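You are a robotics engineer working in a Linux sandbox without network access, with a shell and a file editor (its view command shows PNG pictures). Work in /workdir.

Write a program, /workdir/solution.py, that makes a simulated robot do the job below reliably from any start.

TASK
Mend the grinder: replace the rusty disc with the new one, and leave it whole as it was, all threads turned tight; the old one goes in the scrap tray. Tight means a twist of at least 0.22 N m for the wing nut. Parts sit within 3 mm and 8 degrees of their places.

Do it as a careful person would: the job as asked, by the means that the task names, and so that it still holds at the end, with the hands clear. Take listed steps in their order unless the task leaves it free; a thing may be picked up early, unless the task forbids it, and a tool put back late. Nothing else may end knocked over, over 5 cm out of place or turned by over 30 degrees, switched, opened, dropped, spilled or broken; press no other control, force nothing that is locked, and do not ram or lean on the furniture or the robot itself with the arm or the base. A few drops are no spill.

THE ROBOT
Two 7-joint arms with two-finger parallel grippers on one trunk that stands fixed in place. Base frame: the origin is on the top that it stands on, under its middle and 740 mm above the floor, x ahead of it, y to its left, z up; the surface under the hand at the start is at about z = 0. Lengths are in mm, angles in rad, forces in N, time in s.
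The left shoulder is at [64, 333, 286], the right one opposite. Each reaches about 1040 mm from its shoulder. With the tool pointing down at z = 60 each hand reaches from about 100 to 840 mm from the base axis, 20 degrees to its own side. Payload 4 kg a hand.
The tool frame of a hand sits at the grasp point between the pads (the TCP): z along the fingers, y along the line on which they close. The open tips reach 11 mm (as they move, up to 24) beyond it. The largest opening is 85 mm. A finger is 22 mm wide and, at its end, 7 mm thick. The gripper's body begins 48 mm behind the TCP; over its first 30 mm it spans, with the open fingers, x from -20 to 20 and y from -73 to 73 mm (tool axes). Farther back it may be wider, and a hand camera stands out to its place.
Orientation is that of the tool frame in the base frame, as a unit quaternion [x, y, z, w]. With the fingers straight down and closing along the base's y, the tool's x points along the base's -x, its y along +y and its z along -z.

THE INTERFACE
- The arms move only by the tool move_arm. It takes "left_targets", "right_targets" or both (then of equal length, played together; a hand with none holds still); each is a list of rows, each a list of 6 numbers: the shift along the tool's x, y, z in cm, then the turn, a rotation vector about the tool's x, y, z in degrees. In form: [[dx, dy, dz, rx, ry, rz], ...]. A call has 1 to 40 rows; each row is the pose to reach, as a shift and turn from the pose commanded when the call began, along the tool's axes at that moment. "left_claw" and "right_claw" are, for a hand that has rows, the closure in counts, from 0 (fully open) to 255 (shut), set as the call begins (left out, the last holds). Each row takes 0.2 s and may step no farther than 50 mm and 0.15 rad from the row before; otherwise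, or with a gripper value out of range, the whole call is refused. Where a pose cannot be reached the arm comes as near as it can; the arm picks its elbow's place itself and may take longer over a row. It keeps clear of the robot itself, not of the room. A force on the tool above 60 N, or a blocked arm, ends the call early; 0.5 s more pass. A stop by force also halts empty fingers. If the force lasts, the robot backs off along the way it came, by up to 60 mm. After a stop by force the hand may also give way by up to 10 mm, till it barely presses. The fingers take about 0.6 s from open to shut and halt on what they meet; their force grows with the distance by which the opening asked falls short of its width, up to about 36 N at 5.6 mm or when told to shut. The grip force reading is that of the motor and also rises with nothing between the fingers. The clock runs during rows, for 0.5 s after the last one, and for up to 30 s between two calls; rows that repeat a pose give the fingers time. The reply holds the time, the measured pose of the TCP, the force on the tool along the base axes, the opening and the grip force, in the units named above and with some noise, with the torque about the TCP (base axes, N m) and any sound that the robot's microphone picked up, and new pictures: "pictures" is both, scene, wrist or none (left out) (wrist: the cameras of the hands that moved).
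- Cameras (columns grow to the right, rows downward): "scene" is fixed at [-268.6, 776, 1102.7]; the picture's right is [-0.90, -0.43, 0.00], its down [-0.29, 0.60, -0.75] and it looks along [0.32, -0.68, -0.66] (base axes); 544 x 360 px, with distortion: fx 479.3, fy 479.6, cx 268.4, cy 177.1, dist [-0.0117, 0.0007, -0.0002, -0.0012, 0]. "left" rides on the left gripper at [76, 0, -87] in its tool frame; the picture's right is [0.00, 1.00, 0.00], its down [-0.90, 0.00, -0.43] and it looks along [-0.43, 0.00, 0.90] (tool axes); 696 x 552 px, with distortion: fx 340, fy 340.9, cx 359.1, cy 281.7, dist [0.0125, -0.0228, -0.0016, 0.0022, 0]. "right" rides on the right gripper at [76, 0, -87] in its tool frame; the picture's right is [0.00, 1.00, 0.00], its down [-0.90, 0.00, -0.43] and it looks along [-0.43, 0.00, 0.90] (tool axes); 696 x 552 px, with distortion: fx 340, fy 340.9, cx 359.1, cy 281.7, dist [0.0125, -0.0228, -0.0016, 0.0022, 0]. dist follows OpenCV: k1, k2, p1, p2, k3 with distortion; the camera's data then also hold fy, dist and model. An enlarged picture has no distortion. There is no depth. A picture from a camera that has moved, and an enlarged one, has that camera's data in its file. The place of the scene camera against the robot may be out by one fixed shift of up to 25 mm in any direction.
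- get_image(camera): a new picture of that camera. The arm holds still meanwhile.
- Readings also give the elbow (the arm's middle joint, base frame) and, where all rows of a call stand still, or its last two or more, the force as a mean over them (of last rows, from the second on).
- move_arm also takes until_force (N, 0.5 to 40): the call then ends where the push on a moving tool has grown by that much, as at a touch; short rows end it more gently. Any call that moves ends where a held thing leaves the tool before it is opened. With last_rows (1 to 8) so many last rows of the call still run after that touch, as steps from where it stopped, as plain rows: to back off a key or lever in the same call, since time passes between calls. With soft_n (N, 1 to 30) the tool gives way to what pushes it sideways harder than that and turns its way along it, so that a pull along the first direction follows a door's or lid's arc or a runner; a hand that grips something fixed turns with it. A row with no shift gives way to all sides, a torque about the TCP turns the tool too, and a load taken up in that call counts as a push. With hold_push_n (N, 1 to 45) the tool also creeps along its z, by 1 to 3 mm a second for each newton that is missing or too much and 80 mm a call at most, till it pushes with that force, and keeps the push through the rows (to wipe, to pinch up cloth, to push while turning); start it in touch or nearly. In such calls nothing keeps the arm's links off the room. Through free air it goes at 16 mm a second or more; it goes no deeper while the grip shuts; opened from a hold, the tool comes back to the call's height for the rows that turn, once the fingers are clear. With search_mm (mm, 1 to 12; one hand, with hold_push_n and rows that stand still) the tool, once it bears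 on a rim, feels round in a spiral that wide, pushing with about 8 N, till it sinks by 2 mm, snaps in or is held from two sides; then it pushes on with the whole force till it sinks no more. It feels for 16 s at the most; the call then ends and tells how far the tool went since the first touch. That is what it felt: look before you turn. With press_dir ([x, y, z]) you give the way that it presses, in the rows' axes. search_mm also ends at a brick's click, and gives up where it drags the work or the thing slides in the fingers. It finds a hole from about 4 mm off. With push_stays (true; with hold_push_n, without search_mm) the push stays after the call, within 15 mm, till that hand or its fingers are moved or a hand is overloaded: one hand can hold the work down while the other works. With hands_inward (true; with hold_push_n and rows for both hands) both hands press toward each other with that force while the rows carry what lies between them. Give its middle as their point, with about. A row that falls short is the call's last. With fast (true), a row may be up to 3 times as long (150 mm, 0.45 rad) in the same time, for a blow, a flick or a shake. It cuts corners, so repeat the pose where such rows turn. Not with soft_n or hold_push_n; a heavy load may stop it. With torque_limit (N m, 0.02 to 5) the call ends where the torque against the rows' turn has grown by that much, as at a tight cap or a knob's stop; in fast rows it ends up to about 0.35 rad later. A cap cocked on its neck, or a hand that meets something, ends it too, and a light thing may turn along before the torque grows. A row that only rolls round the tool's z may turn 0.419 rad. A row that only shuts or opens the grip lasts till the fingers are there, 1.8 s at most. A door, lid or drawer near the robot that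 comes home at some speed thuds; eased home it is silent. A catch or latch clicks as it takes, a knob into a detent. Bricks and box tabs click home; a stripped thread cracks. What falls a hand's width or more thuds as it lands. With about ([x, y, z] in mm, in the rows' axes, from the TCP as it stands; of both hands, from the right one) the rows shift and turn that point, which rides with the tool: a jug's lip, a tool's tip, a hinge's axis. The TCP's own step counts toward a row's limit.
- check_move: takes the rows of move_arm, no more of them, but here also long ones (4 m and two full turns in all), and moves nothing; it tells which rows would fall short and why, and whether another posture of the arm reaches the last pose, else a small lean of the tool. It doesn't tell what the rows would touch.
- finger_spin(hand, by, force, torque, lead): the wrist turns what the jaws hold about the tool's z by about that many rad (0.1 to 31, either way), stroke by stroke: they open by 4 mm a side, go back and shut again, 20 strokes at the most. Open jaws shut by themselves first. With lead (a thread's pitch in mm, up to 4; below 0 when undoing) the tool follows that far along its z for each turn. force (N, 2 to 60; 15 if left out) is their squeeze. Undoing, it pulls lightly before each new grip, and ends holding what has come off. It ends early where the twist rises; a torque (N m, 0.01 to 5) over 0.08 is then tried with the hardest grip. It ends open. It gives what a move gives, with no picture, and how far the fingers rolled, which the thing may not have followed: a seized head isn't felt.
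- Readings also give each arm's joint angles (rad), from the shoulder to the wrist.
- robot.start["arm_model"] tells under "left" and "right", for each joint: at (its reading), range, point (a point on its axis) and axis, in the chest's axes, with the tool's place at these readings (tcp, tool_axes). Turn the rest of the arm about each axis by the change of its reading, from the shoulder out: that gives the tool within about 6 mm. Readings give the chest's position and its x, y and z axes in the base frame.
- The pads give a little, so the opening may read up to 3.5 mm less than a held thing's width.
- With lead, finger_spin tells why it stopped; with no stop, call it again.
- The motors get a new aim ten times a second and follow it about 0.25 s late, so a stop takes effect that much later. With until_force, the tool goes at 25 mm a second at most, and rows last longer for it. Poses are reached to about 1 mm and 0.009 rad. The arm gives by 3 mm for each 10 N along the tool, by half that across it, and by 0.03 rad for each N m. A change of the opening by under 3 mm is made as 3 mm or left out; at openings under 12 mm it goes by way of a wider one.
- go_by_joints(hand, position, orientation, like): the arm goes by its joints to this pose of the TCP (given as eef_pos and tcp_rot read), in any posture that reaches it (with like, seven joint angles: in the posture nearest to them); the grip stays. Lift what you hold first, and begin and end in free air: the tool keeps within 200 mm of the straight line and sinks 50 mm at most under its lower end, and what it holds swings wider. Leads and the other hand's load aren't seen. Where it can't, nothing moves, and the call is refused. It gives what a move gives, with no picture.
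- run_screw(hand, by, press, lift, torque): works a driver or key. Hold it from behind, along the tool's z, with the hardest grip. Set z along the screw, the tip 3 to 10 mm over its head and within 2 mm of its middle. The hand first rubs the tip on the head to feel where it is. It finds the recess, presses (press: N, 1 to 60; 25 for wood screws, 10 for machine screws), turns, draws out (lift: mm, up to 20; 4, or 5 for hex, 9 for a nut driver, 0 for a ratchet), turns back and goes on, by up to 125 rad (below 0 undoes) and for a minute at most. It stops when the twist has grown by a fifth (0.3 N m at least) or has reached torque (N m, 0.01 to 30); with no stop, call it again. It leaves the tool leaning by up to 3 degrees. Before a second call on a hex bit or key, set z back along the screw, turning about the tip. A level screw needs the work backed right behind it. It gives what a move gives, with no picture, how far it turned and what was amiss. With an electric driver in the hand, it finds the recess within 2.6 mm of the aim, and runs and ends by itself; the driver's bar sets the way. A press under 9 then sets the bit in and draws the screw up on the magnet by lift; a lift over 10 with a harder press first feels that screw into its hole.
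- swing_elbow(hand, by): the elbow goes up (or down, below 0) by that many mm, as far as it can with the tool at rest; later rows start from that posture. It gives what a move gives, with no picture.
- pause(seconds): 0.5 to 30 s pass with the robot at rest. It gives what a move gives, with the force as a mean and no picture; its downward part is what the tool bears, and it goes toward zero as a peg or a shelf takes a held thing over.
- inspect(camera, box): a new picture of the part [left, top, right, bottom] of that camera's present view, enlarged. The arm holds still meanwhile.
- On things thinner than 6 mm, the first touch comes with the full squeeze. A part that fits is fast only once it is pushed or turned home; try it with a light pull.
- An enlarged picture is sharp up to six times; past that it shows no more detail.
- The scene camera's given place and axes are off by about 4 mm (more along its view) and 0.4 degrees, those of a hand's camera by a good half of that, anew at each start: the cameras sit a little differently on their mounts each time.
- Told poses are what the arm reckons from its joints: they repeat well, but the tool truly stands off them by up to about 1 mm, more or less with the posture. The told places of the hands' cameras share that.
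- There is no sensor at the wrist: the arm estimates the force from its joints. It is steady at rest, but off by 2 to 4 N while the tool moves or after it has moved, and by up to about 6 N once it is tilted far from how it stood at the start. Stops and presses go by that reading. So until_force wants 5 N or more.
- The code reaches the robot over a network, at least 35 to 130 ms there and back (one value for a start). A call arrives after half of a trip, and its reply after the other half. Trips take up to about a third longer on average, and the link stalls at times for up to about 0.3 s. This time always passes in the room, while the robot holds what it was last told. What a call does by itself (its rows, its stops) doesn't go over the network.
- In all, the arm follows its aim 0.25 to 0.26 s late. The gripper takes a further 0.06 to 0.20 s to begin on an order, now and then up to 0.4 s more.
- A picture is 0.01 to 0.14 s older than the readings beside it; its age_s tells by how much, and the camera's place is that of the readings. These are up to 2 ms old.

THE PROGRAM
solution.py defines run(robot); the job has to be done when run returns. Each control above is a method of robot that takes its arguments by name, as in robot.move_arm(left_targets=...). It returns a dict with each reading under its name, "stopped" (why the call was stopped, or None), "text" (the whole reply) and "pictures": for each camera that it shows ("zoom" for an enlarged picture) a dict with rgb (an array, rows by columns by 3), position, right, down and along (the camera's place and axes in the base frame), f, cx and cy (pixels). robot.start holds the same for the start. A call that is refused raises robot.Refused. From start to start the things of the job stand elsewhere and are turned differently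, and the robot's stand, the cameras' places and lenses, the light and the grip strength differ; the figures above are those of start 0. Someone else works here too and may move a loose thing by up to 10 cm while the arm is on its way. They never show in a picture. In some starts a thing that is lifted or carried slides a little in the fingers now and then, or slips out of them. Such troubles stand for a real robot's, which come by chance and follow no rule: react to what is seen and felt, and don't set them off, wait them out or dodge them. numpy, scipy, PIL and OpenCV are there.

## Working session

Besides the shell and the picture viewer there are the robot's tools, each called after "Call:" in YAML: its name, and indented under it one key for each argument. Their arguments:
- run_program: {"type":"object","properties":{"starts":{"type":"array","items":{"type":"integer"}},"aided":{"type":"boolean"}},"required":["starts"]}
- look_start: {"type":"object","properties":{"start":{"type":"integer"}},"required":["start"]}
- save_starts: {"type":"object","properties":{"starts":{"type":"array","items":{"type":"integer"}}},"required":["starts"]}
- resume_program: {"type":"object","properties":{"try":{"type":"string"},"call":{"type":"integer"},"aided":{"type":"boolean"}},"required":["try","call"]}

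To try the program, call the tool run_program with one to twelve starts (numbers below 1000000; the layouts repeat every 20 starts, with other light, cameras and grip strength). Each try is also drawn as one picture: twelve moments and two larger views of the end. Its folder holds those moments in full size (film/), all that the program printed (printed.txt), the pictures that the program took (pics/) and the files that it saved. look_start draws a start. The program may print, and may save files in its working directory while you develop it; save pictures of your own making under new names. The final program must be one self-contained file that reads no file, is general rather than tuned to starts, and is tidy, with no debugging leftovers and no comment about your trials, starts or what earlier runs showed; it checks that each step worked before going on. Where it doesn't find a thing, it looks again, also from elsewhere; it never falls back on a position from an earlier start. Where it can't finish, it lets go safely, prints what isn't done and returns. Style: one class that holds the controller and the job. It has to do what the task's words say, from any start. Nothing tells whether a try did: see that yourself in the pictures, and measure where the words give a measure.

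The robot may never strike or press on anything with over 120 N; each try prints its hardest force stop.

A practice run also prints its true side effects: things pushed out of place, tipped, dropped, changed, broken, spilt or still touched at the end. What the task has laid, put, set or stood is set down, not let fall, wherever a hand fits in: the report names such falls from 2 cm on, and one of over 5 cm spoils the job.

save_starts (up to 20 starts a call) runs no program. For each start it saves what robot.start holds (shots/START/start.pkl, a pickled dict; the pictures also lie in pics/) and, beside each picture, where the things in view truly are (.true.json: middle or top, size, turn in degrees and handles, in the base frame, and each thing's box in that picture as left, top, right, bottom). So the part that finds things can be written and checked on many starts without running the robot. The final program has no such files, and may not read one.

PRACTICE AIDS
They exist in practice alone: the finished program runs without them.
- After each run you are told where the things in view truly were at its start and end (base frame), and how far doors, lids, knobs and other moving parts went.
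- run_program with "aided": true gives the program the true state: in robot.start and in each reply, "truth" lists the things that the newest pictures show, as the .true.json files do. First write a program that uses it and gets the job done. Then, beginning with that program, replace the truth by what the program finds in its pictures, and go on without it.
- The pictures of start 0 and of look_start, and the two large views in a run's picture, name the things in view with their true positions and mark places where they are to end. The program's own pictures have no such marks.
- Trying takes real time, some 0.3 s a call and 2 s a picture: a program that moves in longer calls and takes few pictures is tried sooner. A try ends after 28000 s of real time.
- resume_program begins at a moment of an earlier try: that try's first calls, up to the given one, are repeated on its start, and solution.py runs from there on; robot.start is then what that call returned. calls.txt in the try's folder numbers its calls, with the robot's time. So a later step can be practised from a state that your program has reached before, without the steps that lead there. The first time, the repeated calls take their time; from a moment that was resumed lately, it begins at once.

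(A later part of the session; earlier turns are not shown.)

```bash
cd /workdir && cat src/f_job.py
```

```text
    # ------------------------------------------------------------ taking and setting down

    def grips(self, part, pose):
        """(cost, hand pose) for the ways to hold a part that stands at this pose."""
        yaws = np.arange(0, 360, 30 if part["period"] == 90 else 180)
        return [(0.0, pose @ pose_at(z=part["grip"], yaw=yaw)) for yaw in yaws]

    def hover(self, pose):
        return shifted(pose, z=85)

    def approach(self, part, goal):
        """Bring a hand that reaches both the part and the goal over the part; returns its grip."""
        places = [part["pose"][:2, 3], goal[:2, 3]]
        fallback = None
        for hand in self.hands_for(places):
            self.make_room(hand, places)
            options = [(cost, [self.hover(pose), pose]) for cost, pose in self.grips(part, part["pose"])]
            option = self.choose(hand, options)
            if option:
                fallback = fallback or (hand, option)
                ends = [(0.0, [self.hover(pose), pose]) for pose in
                        (self.twisted(hand, goal[:3, 3] + [0, 0, part["grip"]], twist) for twist in (-90, 0, 90))]
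                if self.choose(hand, ends):
                    fallback = hand, option
                    break
        if fallback is None:
            raise RuntimeError(f"neither hand reaches the {part['name']}")
        self.hand, (_, (hover, grip)) = fallback
        self.make_room(self.hand, places)
        self.travel(hover, OPEN)
        return np.linalg.inv(part["pose"]) @ grip

    def take(self, part, goal):
        """Pick a part up from the grinder or the bench."""
        for _ in range(4):
            grip = self.approach(part, goal)
            before = part["pose"]
            if part["mounted"]:
                self.sight_grinder(part["pose"], part["radius"] + 10)
                part["pose"] = self.seat_of(part)
            elif not self.sight(part):
                self.search(part)
                continue
            if apart(before, part["pose"]) < 25 and (part["period"] == 90 or angle_between(before, part["pose"]) < 20):
                break
        else:
            raise RuntimeError(f"the {part['name']} is not where it was")
        if part["period"] == 90:
            grip = pose_at(z=part["grip"], yaw=yaw_of(self.aim[self.hand]) - yaw_of(part["pose"]))
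        target = part["pose"] @ grip
        self.settle(shifted(target, z=30), AJAR)
        view = self.close_up(moved(part["pose"], part["shape"]["points"]))
        pose = self.fit([view], part["shape"], part["pose"], (1.5, 1.5, 0.2, 0.1, 0.1, 2), 3)
        if self.support([view], part["shape"], pose, slack=0.5) < 0.4:
            raise RuntimeError(f"the {part['name']} is not where it was")
        part["pose"], target = pose, pose_at(*pose[:3, 3], yaw_of(pose)) @ grip
        self.settle(shifted(target, z=30))
        self.lower(self.hand_pose(self.hand)[2, 3] - target[2, 3], force=10)
        if self.hand_pose(self.hand)[2, 3] > target[2, 3] + 3:
            raise RuntimeError(f"the fingers met something over the {part['name']}")
        self.settle(target)
        self.close_on(part)
        self.sight_in_hand((1.5, 1.0, 0.3, 0.2, 0.2, 3), 3)
        part["mounted"] = False
        self.rise(30, step=6)

    def close_on(self, part):
        self.grip(SHUT)
        if abs(self.opening(self.hand) - part["width"]) > 3:
            raise RuntimeError(f"the fingers did not close on the {part['name']}")
        self.held = part
        part["grasp"] = np.linalg.inv(self.hand_pose(self.hand)) @ part["pose"]
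        part["grasp"][1, 3] = 0.0

    def check_grasp(self):
        self.sight_in_hand((3, 0.5, 3, 1, 8, 8), 6)

    def holding_at(self, pose):
        """The hand pose that puts the held part at this pose."""
        return pose @ np.linalg.inv(self.held["grasp"])

    def release(self):
        """Open where the held part rests and draw the hand up."""
        part = self.held
        pose = self.hand_pose(self.hand) @ part["grasp"]
        part["pose"], self.held = pose_at(*pose[:3, 3], yaw_of(pose)), None
        self.grip(AJAR)
        self.rise(85)

    def set_down(self, pose):
        """Lower the held part onto a level surface and let go once that bears it."""
        self.check_grasp()
        self.go(self.holding_at(shifted(pose, z=12)))
        for force in (6, 9):
            gap = (self.hand_pose(self.hand) @ self.held["grasp"])[2, 3] - pose[2, 3]
            gap -= self.lower(gap + 5, force)
            if gap < 2.5:
                return self.release()
        raise RuntimeError(f"something is in the way of the {self.held['name']}")

    def free_places(self, part):
        """(cost, hand poses, part pose) for the spots on the bench where the held part can wait."""
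        points = self.ground[::2, ::2][self.margins[::2, ::2] > 130]
        costs = np.linalg.norm(points - self.aim[self.hand][:2, 3], axis=1)
        reach = np.linalg.norm(points - self.base[self.hand], axis=1)
        good = (reach > 270) & (reach < 700) & (points[:, 0] > 120)
        for post in self.posts:
            good &= np.linalg.norm(points - post, axis=1) > 200
        for thing in (self.grinder, self.tray, *self.parts):
            if thing is not part and not thing["mounted"]:
                gap = np.linalg.norm(points - thing["pose"][:2, 3], axis=1) - thing["radius"] - part["radius"]
                good &= gap > 25
                costs += 2 * np.maximum(0, 70 - gap)
        points, costs = points[good], costs[good]
        good = (self.height_near(points, part["radius"] + 25) == 0) & self.near(self.open_above, points, 35).all(axis=1)
        points, costs = points[good], costs[good]
        costs += np.maximum(0, self.height_near(points, 120) - 70)
        options = []
        while len(points) and len(options) < 48:
            point, cost = points[costs.argmin()], costs.min()
            for twist in np.arange(-140, 141, 40):
                yaw = yaw_of(self.twisted(self.hand, (*point, 0), twist) @ part["grasp"])
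                pose = pose_at(*point, 0, yaw)
                options.append((cost, [self.hover(self.holding_at(pose)), self.holding_at(pose)], pose))
            far = np.linalg.norm(points - point, axis=1) > 50
            points, costs = points[far], costs[far]
        return options

    def lay_aside(self):
        """Stand the held part on a free spot of the bench."""
        part = self.held
        for _ in range(4):
            options = self.free_places(part)
            if options:
                self.make_room(self.hand, [self.aim[self.hand][:2, 3], options[0][2][:2, 3]])
            option = self.choose(self.hand, options)
            if option is None:
                break
            _, (hover, _), pose = option
            self.travel(hover)
            view = self.look(self.hand)
            spot = moved(pose, np.vstack([ring(r, 0) for r in np.arange(5, part["radius"] + 20, 5)]))
            bare, shown = self.shows(view, "wood", spot)
            if np.sum(shown & ~bare) < 0.05 * shown.sum():
                return self.set_down(pose)
            self.free[np.linalg.norm(self.ground - spot[shown & ~bare, :2].mean(axis=0), axis=2) < 50, :2] = False
            self.map_bench(view)
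        raise RuntimeError(f"there is no free spot for the {part['name']}")

    # ------------------------------------------------------------ fitting

    def bring_over_seat(self, options, top):
        """Carry the held part to just over what it has to slide onto, all measured anew.

        options are (cost, the part's pose on the grinder, further hand poses to be in reach).
        """
        part = self.held
        choices = []
        for cost, seat, further in options:
            end = self.holding_at(self.grinder["pose"] @ seat)
            peek = moved(pose_at(yaw=yaw_of(end)), part["peek"])
            choices.append((cost, [shifted(end, *peek), shifted(end, z=part["peek"][2]), end, *further], seat))
        self.make_room(self.hand, [self.aim[self.hand][:2, 3], self.seat_of(part)[:2, 3]])
        choice = self.choose(self.hand, choices)
        if choice is None:
            raise RuntimeError(f"this hand cannot fit the {part['name']}")
        _, (peek, *_), seat = choice
        self.travel(peek)
        self.sight_grinder(self.seat_of(part), max(45, part["radius"] + 35))
        self.check_grasp()
        pose = self.grinder["pose"] @ seat
        self.go(self.holding_at(shifted(pose, z=part["peek"][2])))
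        over = shifted(pose, z=top + 4 - part["seat"][2, 3])
        self.settle(self.holding_at(over))
        self.check_grasp()
        self.settle(self.holding_at(over))
        return pose

    def held_foot(self):
        """Height of the held part's foot as the grinder has it."""
        return (self.hand_pose(self.hand) @ self.held["grasp"])[2, 3] - self.grinder["pose"][2, 3]

    def slide_on(self, level, force):
        """Lower the held part to this level, feeling for the opening if it stands on a rim."""
        self.lower(self.held_foot() - level + 4, force)
        if self.held_foot() > level + 2:
            self.lower(self.held_foot() - level + 4, force + 4)
        if self.held_foot() > level + 2:
            self.play([self.aim[self.hand]] * 5, hold_push_n=10, search_mm=4)
            self.lower(self.held_foot() - level + 4, force)
        if self.held_foot() > level + 2:
            raise RuntimeError(f"the {self.held['name']} does not go down onto its seat")

    def mount_part(self, part):
        """Put the new disc on the shaft or the bridge on the studs."""
        if not part["mounted"]:
            self.take(part, self.seat_of(part))
            turns = np.arange(0, 360, part["period"])
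            options = [(150.0 * (part is self.bridge and turn > 0), part["seat"] @ pose_at(yaw=turn), [])
                       for turn in turns]
            self.bring_over_seat(options, STUD_TOP if part is self.bridge else SHAFT_TOP)
            self.slide_on(part["seat"][2, 3], 12)
            self.release()
            part["mounted"] = True
        self.confirm_seated(part)

    def confirm_seated(self, part):
        view = self.sight_grinder(self.seat_of(part), part["radius"] + 35)
        seat = self.seat_of(part)
        pose = self.fit([view], part["shape"], seat, (0.7, 0.7, 3, 2, 2, 3), 4)
        if (self.support([view], part["shape"], pose, slack=0.5) < 0.45 or tilt_of(pose) > 3
                or np.linalg.norm(pose[:3, 3] - seat[:3, 3]) > 2.5):
            raise RuntimeError(f"the {part['name']} does not sit in its place")
        part["pose"] = seat

    # ------------------------------------------------------------ the wing nuts

    def stroke_ranges(self, hand, nut):
        """(cost, poses, first yaw) for the half turns in which a hand could work this nut."""
        point = self.seat_of(nut)[:3, 3] + [0, 0, nut["grip"]]
        options = []
        for spare, middles in ((30, (0, -25, 25, -50, 50)), (0, (0, -40, 40, -75, 75))):
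            for middle in middles:
                start = self.twisted(hand, point, middle - 90 - spare)
                poses = [self.hover(start), start, *self.rolled(start, 180 + 2 * spare)]
                options.append((abs(middle) + 100 * (not spare), poses, yaw_of(start) + spare))
        return options

    def come_to_nut(self, nut):
        """Set the open fingers round a nut on its stud. Returns the yaw where the strokes' range begins."""
        place = self.seat_of(nut)[:2, 3]
        for hand in self.hands_for([place]):
            self.make_room(hand, [place])
            option = self.choose(hand, self.stroke_ranges(hand, nut))
            if option:
                break
        else:
            raise RuntimeError(f"neither hand can turn the {nut['name']}")
        self.hand, first = hand, option[2]

        def grip():
            return pose_at(*nut["pose"][:2, 3], nut["pose"][2, 3] + nut["grip"],
                           first + (yaw_of(nut["pose"]) - first) % 180)

        self.travel(self.hover(grip()), OPEN)
        self.sight_nut(nut)
        self.travel(shifted(grip(), z=35), AJAR)
        self.sight_nut(nut)
        self.travel(shifted(grip(), z=35))
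        self.lower(self.hand_pose(hand)[2, 3] - grip()[2, 3], force=10)
        if self.hand_pose(hand)[2, 3] > grip()[2, 3] + 3:
            raise RuntimeError(f"the fingers met something over the {nut['name']}")
        return first

    def regrip(self, nut, angle):
        """Open, roll the hand by this angle round the nut and shut it again."""
        aim = self.aim[self.hand]
        start = pose_at(*nut["pose"][:2, 3], nut["pose"][2, 3] + nut["grip"], yaw_of(aim))
        self.follow([aim] * 4 + glide(aim, start) + self.rolled(start, angle), AJAR)
        self.grip(SHUT)
        if abs(self.opening(self.hand) - nut["width"]) > 3:
            raise RuntimeError(f"the fingers did not close on the {nut['name']}")

    def comes_off(self):
        """Try with a light pull whether the thread has let go of the gripped nut."""
        before = self.hand_pose(self.hand)[2, 3]
        self.rise(3.5, step=2)
        if self.hand_pose(self.hand)[2, 3] > before + 1.5:
            return True
        self.rise(-3.5)
        return False

    def unscrew(self, nut):
        """Turn a nut off its stud; it ends in the hand."""
        first = self.come_to_nut(nut)
        self.regrip(nut, 0)
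        for _ in range(22):
            angle = 180 - wrapped(yaw_of(self.aim[self.hand]) - first - 90) - 90
            self.follow(self.rolled(self.aim[self.hand], angle))
            nut["pose"] = shifted(nut["pose"] @ pose_at(yaw=angle), z=PITCH * angle / 360)
            if nut["pose"][2, 3] > STUD_TOP - 5 and self.comes_off():
                self.held, nut["mounted"] = nut, False
                nut["grasp"] = pose_at(z=-nut["grip"] - 0.5)
                self.rise(25, step=6)
                return self.sight_in_hand((1.5, 0.5, 2, 1, 3, 15), 6)
            self.regrip(nut, -180)
        raise RuntimeError(f"the {nut['name']} does not come off")

    def start_nut(self, nut):
        """Set a nut on its stud and turn it till the thread holds it. Returns the strokes' first yaw."""
        self.take(nut, self.seat_of(nut))
        options, firsts = [], {}
        for cost, poses, first in self.stroke_ranges(self.hand, nut):
            yaw = first + 180 + yaw_of(nut["grasp"]) - yaw_of(self.grinder["pose"])
            seat = nut["seat"] @ pose_at(yaw=yaw)
            options.append((cost, seat, self.rolled(self.holding_at(self.grinder["pose"] @ seat), -200)))
        pose = self.bring_over_seat(options, STUD_TOP)
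        first = yaw_of(self.aim[self.hand]) - 180
        self.slide_on(STUD_TOP - 2.8, 6)
        start = self.aim[self.hand]
        stop = self.play([shifted(swung(start, pose[:2, 3], -180 * share), z=-1.2 * share)
                          for share in np.arange(1, 24) / 23], torque_limit=0.6)
        if stop or self.comes_off():
            raise RuntimeError(f"the {nut['name']} did not take the thread")
        nut["pose"] = pose_at(*pose[:2, 3], self.held_foot() + self.grinder["pose"][2, 3], yaw_of(pose) - 180)
        nut["mounted"], self.held = True, None
        return first

    def turning_torque(self):
        return self.state[f"{self.hand}_torque"][2]

    def fasten(self, nut):
        """Run a nut down its stud and turn it tight."""
        first = self.come_to_nut(nut) if nut["mounted"] else self.start_nut(nut)
        for _ in range(24):
            left = wrapped(yaw_of(self.aim[self.hand]) - first - 90) + 90
            self.regrip(nut, 180 if left < 30 else 0)
            left += 180 * (left < 30)
            start = self.aim[self.hand]
            stop = self.play(self.rolled(start, -left), torque_limit=0.5)
            angle = left - wrapped(yaw_of(self.aim[self.hand]) - first - 90) - 90
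            nut["pose"] = pose_at(*nut["pose"][:2, 3], max(self.seat_of(nut)[2, 3], nut["pose"][2, 3] - PITCH * angle / 360),
                                  yaw_of(self.aim[self.hand]))
            if stop and self.tighten(left - angle + 25):
                break
        else:
            raise RuntimeError(f"the {nut['name']} does not get tight")
        nut["pose"] = self.seat_of(nut)
        self.rise(50)
        self.sight_nut(nut)
        if abs(nut["pose"][2, 3] - self.seat_of(nut)[2, 3]) > 2:
            raise RuntimeError(f"the {nut['name']} is stuck before its seat")

    def tighten(self, room):
        """Turn on in small steps. True if the twist, felt as the fingers let go, was enough."""
        for _ in range(int(room // 7)):
            self.play(self.rolled(self.aim[self.hand], -7) * 2)
            if self.turning_torque() > 0.8:
                break
        loaded = self.turning_torque()
        self.grip(AJAR)
        return loaded - self.turning_torque() > 0.5

    # ------------------------------------------------------------ the job

    def remove_nut(self, nut):
        if nut["mounted"]:
            self.unscrew(nut)
            self.lay_aside()

    def remove_bridge(self, bridge):
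        if bridge["mounted"]:
            self.take(bridge, bridge["pose"])
            self.lay_aside()

    def scrap(self, disc):
        """Set the old disc down in the middle of the tray."""
        self.take(disc, self.tray["pose"])
        for _ in range(4):
            before = self.tray["pose"]
            options = []
            for twist in np.arange(-150, 151, 30):
                yaw = yaw_of(self.twisted(self.hand, before[:3, 3], twist) @ disc["grasp"])
                end = self.holding_at(pose_at(*before[:2, 3], TRAY_FLOOR, yaw))
                options.append((0.0, [self.hover(end) @ pose_at(x=45), self.hover(end), end], yaw))
            self.make_room(self.hand, [self.aim[self.hand][:2, 3], before[:2, 3]])
            option = self.choose(self.hand, options)
            if option is None:
                raise RuntimeError("this hand does not reach the tray")
            self.travel(option[1][0])
            if not self.sight(self.tray):
                self.search(self.tray)
            elif apart(before, self.tray["pose"]) < 25:
                pose = pose_at(*self.tray["pose"][:2, 3], TRAY_FLOOR, option[2])
                self.go(self.hover(self.holding_at(pose)))
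                return self.set_down(pose)
        raise RuntimeError("the tray is not where it was")

    def let_go(self):
        """After a mishap: stand what is held on the bench, open the hand and draw it up."""
        if self.hand is None:
            return
        if self.held:
            self.rise(max(0.0, 170 - self.held_foot()))
            self.lay_aside()
        else:
            self.grip(AJAR if self.opening(self.hand) < 70 else OPEN)
            self.rise(60)

    def attempt(self, step, *arguments):
        for last in [False] * 4 + [True]:
            try:
                return step(*arguments)
            except (RuntimeError, self.robot.Refused) as trouble:
                print(f"{trouble}")
                self.let_go()
                if last:
                    raise

    def run(self):
        steps = [("find the things", self.survey),
                 *[(f"take off the {nut['name']}", self.remove_nut, nut) for nut in self.nuts],
                 ("take off the bridge", self.remove_bridge, self.bridge),
                 ("put the rusty disc in the tray", self.scrap, self.rusty),
                 ("put the new disc on the shaft", self.mount_part, self.new),
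                 ("put the bridge back", self.mount_part, self.bridge),
                 *[(f"turn the {nut['name']} tight", self.fasten, nut) for nut in self.nuts]]
        try:
            while steps:
                self.attempt(*steps[0][1:])
                steps.pop(0)
            self.rise(100)
            print("The grinder is mended.")
        except (RuntimeError, self.robot.Refused):
            print("Not done: " + "; ".join(step[0] for step in steps) + ".")


def run(robot):
    GrinderMender(robot).run()
```

```bash
cd /workdir && cat dev/build.sh dev/trace.py dev/lab.py dev/map.py dev/det.py
```

```text
#!/bin/bash
# build.sh [final]
cd /workdir
cat src/*.py > solution.py
if [ "$1" != final ]; then
cat >> solution.py <<X

SAVE = ${SAVE:-False}
TRACED = "survey search sight sight_grinder sight_nut sight_in_hand take approach lay_aside set_down release bring_over_seat slide_on mount_part confirm_seated come_to_nut unscrew start_nut fasten tighten scrap let_go remove_nut remove_bridge stand_up recover find_lost".split()
X
cat dev/trace.py >> solution.py
fi
python3 -c "import ast;ast.parse(open('solution.py').read())" && wc -l solution.py


# ======================= development trace (not part of the final program) =======================
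import pickle, time, traceback, os
np.set_printoptions(precision=1, suppress=True, linewidth=250)
LOG = open("log.txt", "w")
def six(T):
    e = Rotation.from_matrix(T[:3, :3]).as_euler("xyz", degrees=True)
    return "(%.1f %.1f %.1f | r%.1f p%.1f y%.1f)" % (*T[:3, 3], *e)
def log(*a):
    print(*a, file=LOG, flush=True)

class Spy:
    def __init__(s, robot):
        s.r = robot; s.start = robot.start; s.Refused = robot.Refused; s.n = 0; s.truth = {}; s.clock = 0
    def __getattr__(s, name):
        f = getattr(s.r, name)
        def call(**k):
            s.n += 1
            try:
                r = f(**k)
            except s.Refused as e:
                log("   REFUSED", name, e); raise
            s.clock = r.get("clock", s.clock)
            if r.get("pictures") and r.get("truth") is not None:
                s.truth = r["truth"]
            if name == "check_move":
                if "every row is in reach" not in r["text"]:
                    log(f"   #{s.n} check", list(k)[0], len(list(k.values())[0]), r["text"][:260].replace("\n", " "))
            elif name in ("get_image", "inspect"):
                s.pic = list(r["pictures"].values())[0]
            else:
                h = "left" if "left_targets" in k or k.get("hand") == "left" else "right"
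                extra = [l for l in r["text"].split("\n") if not l.startswith(("left_", "right_", "clock", "chest")) and "joints allow" not in l]
                T = pose_at(*r[h + "_eef_pos"]); T[:3, :3] = Rotation.from_quat(r[h + "_tcp_rot"]).as_matrix()
                opts = {a: b for a, b in k.items() if not a.endswith("targets")}
                log(f"   #{s.n} t{r['clock']} {h[0]} {len(k.get(h + '_targets', []))} {opts or ''} {six(T @ FLIP)} F{r[h + '_wrist_force']} Tz{r[h + '_torque'][2]} o{r[h + '_opening']} j7 {r[h + '_joint angles'][6]:.2f} el{np.round(r[h + '_elbow']).astype(int).tolist()}", " / ".join(extra)[:330])
            return r
        return call

class Traced(GrinderMender):
    count = 0
    def dump(self, tag, view, things):
        im = np.clip(view["rgb"][..., ::-1], 0, 255).astype(np.uint8).copy()
        for i, (sh, po) in enumerate(things):
            idx = self.outline(view, sh, po, [t for j, t in enumerate(things) if j != i])
            for q in self.project(view, moved(po, sh["points"][idx]))[0]:
                cv2.circle(im, (int(q[0] * 16), int(q[1] * 16)), 14, [(0, 255, 0), (255, 0, 255), (0, 255, 255)][i % 3], -1, cv2.LINE_AA, 4)
        cv2.imwrite(f"v{self.robot.n:04d}_{tag}.jpg", im, [cv2.IMWRITE_JPEG_QUALITY, 80])
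    def make_view(self, picture, hand=None):
        view = super().make_view(picture, hand)
        pickle.dump((picture, hand, self.state and {k: v for k, v in self.state.items() if k not in ("pictures", "arm_model")}, self.mount, self.correction), open(f"p{self.robot.n:04d}.pkl", "wb")) if SAVE else None
        self.view = view
        return view
    def support(self, views, shape, pose, others=(), slack=0.35):
        value = super().support(views, shape, pose, others, slack)
        if slack == 0.5:
            self.count += 1
            log(f"      #{self.robot.n} support {value:.2f} at {six(pose)}")
            self.dump(str(self.count), views[0], [(shape, pose)])
        return value
    def spot(self, view, part, *a, **k):
        q, p = super().spot(view, part, *a, **k)[:2]
        log(f"      #{self.robot.n} spot {part['name']} {q:.2f}", six(p) if p is not None else None)
        return q, p
    def truth_line(self):
        return "; ".join(f"{t['name']} {t['centre']} y{t['yaw']} t{t['tilt']} {t['foot_top_z']}" for t in self.robot.truth if "centre" in t)

def wrap(name):
    def method(self, *a, **k):
        log(f"{name} t{self.robot.clock} #{self.robot.n}", *[x["name"] if isinstance(x, dict) and "name" in x else six(x) if isinstance(x, np.ndarray) and x.shape == (4, 4) else "" for x in a])
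        try:
            r = getattr(GrinderMender, name)(self, *a, **k)
        except RuntimeError as e:
            log(f"!! {name}: {e}"); raise
        if name.startswith(("sight", "survey", "confirm")) and self.robot.truth:
            log("      truth", self.truth_line())
        if name == "survey":
            log("      found", [(t["name"], six(t["pose"]), round(t["quality"], 2)) for t in (self.grinder, self.new, self.tray)])
            log("      mounts", {h: six(m) for h, m in self.mount.items()})
            pickle.dump((self.heights, self.margins, self.open_above), open("map.pkl", "wb"))
        if name == "sight_in_hand":
            log("      held at", six(self.hand_pose(self.hand) @ self.held["grasp"]))
        return r
    setattr(Traced, name, method)
for name in TRACED:
    if hasattr(GrinderMender, name): wrap(name)

def run(robot):
    t = time.time()
    m = Traced(Spy(robot))
    try:
        m.run()
    except Exception:
        log(traceback.format_exc()); print(traceback.format_exc()[-700:])
    print("t", m.robot.clock, "calls", m.robot.n, "real", round(time.time() - t))
import pickle,glob,json,sys,time,os
src=''.join(open(f).read() for f in sorted(glob.glob('/workdir/src/*.py')))
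exec(src)
np.set_printoptions(precision=2,suppress=True,linewidth=200)
def load(f): return pickle.load(open(f,'rb'))
class Fake:
    def __init__(s,d): s.start=d
    def get_image(s,camera): return {'pictures':{camera:s.start['pictures'][camera]}}
def mender(start):
    m=GrinderMender(Fake(load(f'/workdir/shots/{start}/start.pkl')))
    for h in HANDS: m.calibrate(h)
    return m
def truth(start):
    T={}
    for c in ('scene','left','right'):
        for t in json.load(open(f'/workdir/shots/{start}/pics/000_{c}.true.json'))['things']:
            if 'centre' in t: T[t['name']]=t
            else: T.setdefault(t['name'],dict(t,centre=t['top']))
    return T
def draw(v,view,things,k=1.0,gain=1.0):
    im=np.clip(view['rgb'][...,::-1]*gain,0,255).astype(np.uint8); im=cv2.resize(im,None,fx=k,fy=k,interpolation=cv2.INTER_CUBIC)
    for i,(sh,po) in enumerate(things):
        idx=v.outline(view,sh,po,[t for j,t in enumerate(things) if j!=i])
        px,_=v.project(view,moved(po,sh['points'][idx]))
        for q in (px+0.5)*k-0.5: cv2.circle(im,(int(q[0]*16),int(q[1]*16)),16,[(0,255,0),(255,0,255),(0,255,255),(255,255,0),(0,0,255)][i%5],-1,cv2.LINE_AA,4)
    return im
def sheet(ims,cols,f='/workdir/dev/t.png'):
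    H=max(i.shape[0] for i in ims);W=max(i.shape[1] for i in ims)
    out=np.zeros((H*((len(ims)+cols-1)//cols),W*cols,3),np.uint8)
    for n,i in enumerate(ims): out[n//cols*H:n//cols*H+i.shape[0],n%cols*W:n%cols*W+i.shape[1]]=i
    cv2.imwrite(f,out)
def six(T): return np.r_[T[:3,3],np.degrees(Rotation.from_matrix(T[:3,:3]).as_rotvec())]
def replay(run,n,start=None):
    """mender + view for saved picture n of a run"""
    picture,hand,state,mount,corr=load(f'/workdir/runs/{run}/p{n:04d}.pkl')
    m=GrinderMender(Fake(load('/workdir/shots/0/start.pkl')))
    m.state=state; m.mount=mount; m.correction=corr; m.hand=hand
    m.margins=np.full(CELLS,200.)
    v=m.make_view(picture,hand)
    return m,v
def classes(v):
    c=v['colours']; out=np.zeros(v['rgb'].shape,np.uint8)
    for k,col in (('wood',(60,140,60)),('metal',(220,220,220)),('rust',(0,160,255)),('red',(0,0,255))): out[c[k]]=col
    out[~v['clear']]//=3
    return out
from lab import *
ims=[]
for r in sys.argv[1:]:
    h,m,o=load(f'/workdir/runs/{r}/map.pkl')
    im=cv2.applyColorMap((h*255/300).astype(np.uint8),cv2.COLORMAP_TURBO); im[m==0]//=3; im[o]=(120,120,120)
    im=cv2.resize(im[::-1,::-1],None,fx=4,fy=4,interpolation=cv2.INTER_NEAREST)
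    for x,y in ((0,0),(60,330),(60,-330)): cv2.circle(im,(int((890-y)*.4),int((940-x)*.4)),18,(255,255,255),1)
    ims.append(im)
sheet(ims,2)
from lab import *
for s in range(int(sys.argv[1]),int(sys.argv[2])):
    m=mender(s); T=truth(s); t0=time.time()
    views=[m.look(c) for c in ("left","right","scene")]; t1=time.time()
    out=[]
    for th,name in ((m.grinder,'pressure bridge'),(m.new,'new disc'),(m.tray,'scrap tray')):
        o=name[-6:]+':'
        for v in views:
            q,p=m.spot(v,th)
            if p is None: o+='      -      '
            elif name in T: o+=' %.2f/%3.0f/%3.0f'%(q,np.linalg.norm(p[:2,3]-T[name]['centre'][:2]),wrapped(yaw_of(p)-T[name]['yaw'],180) if th is not m.new else 0)
            else: o+=' %.2f/  ?/  ?'%q
        out.append(o)
    print(s,' | '.join(out),'%.1f %.1f'%(t1-t0,time.time()-t1))
```

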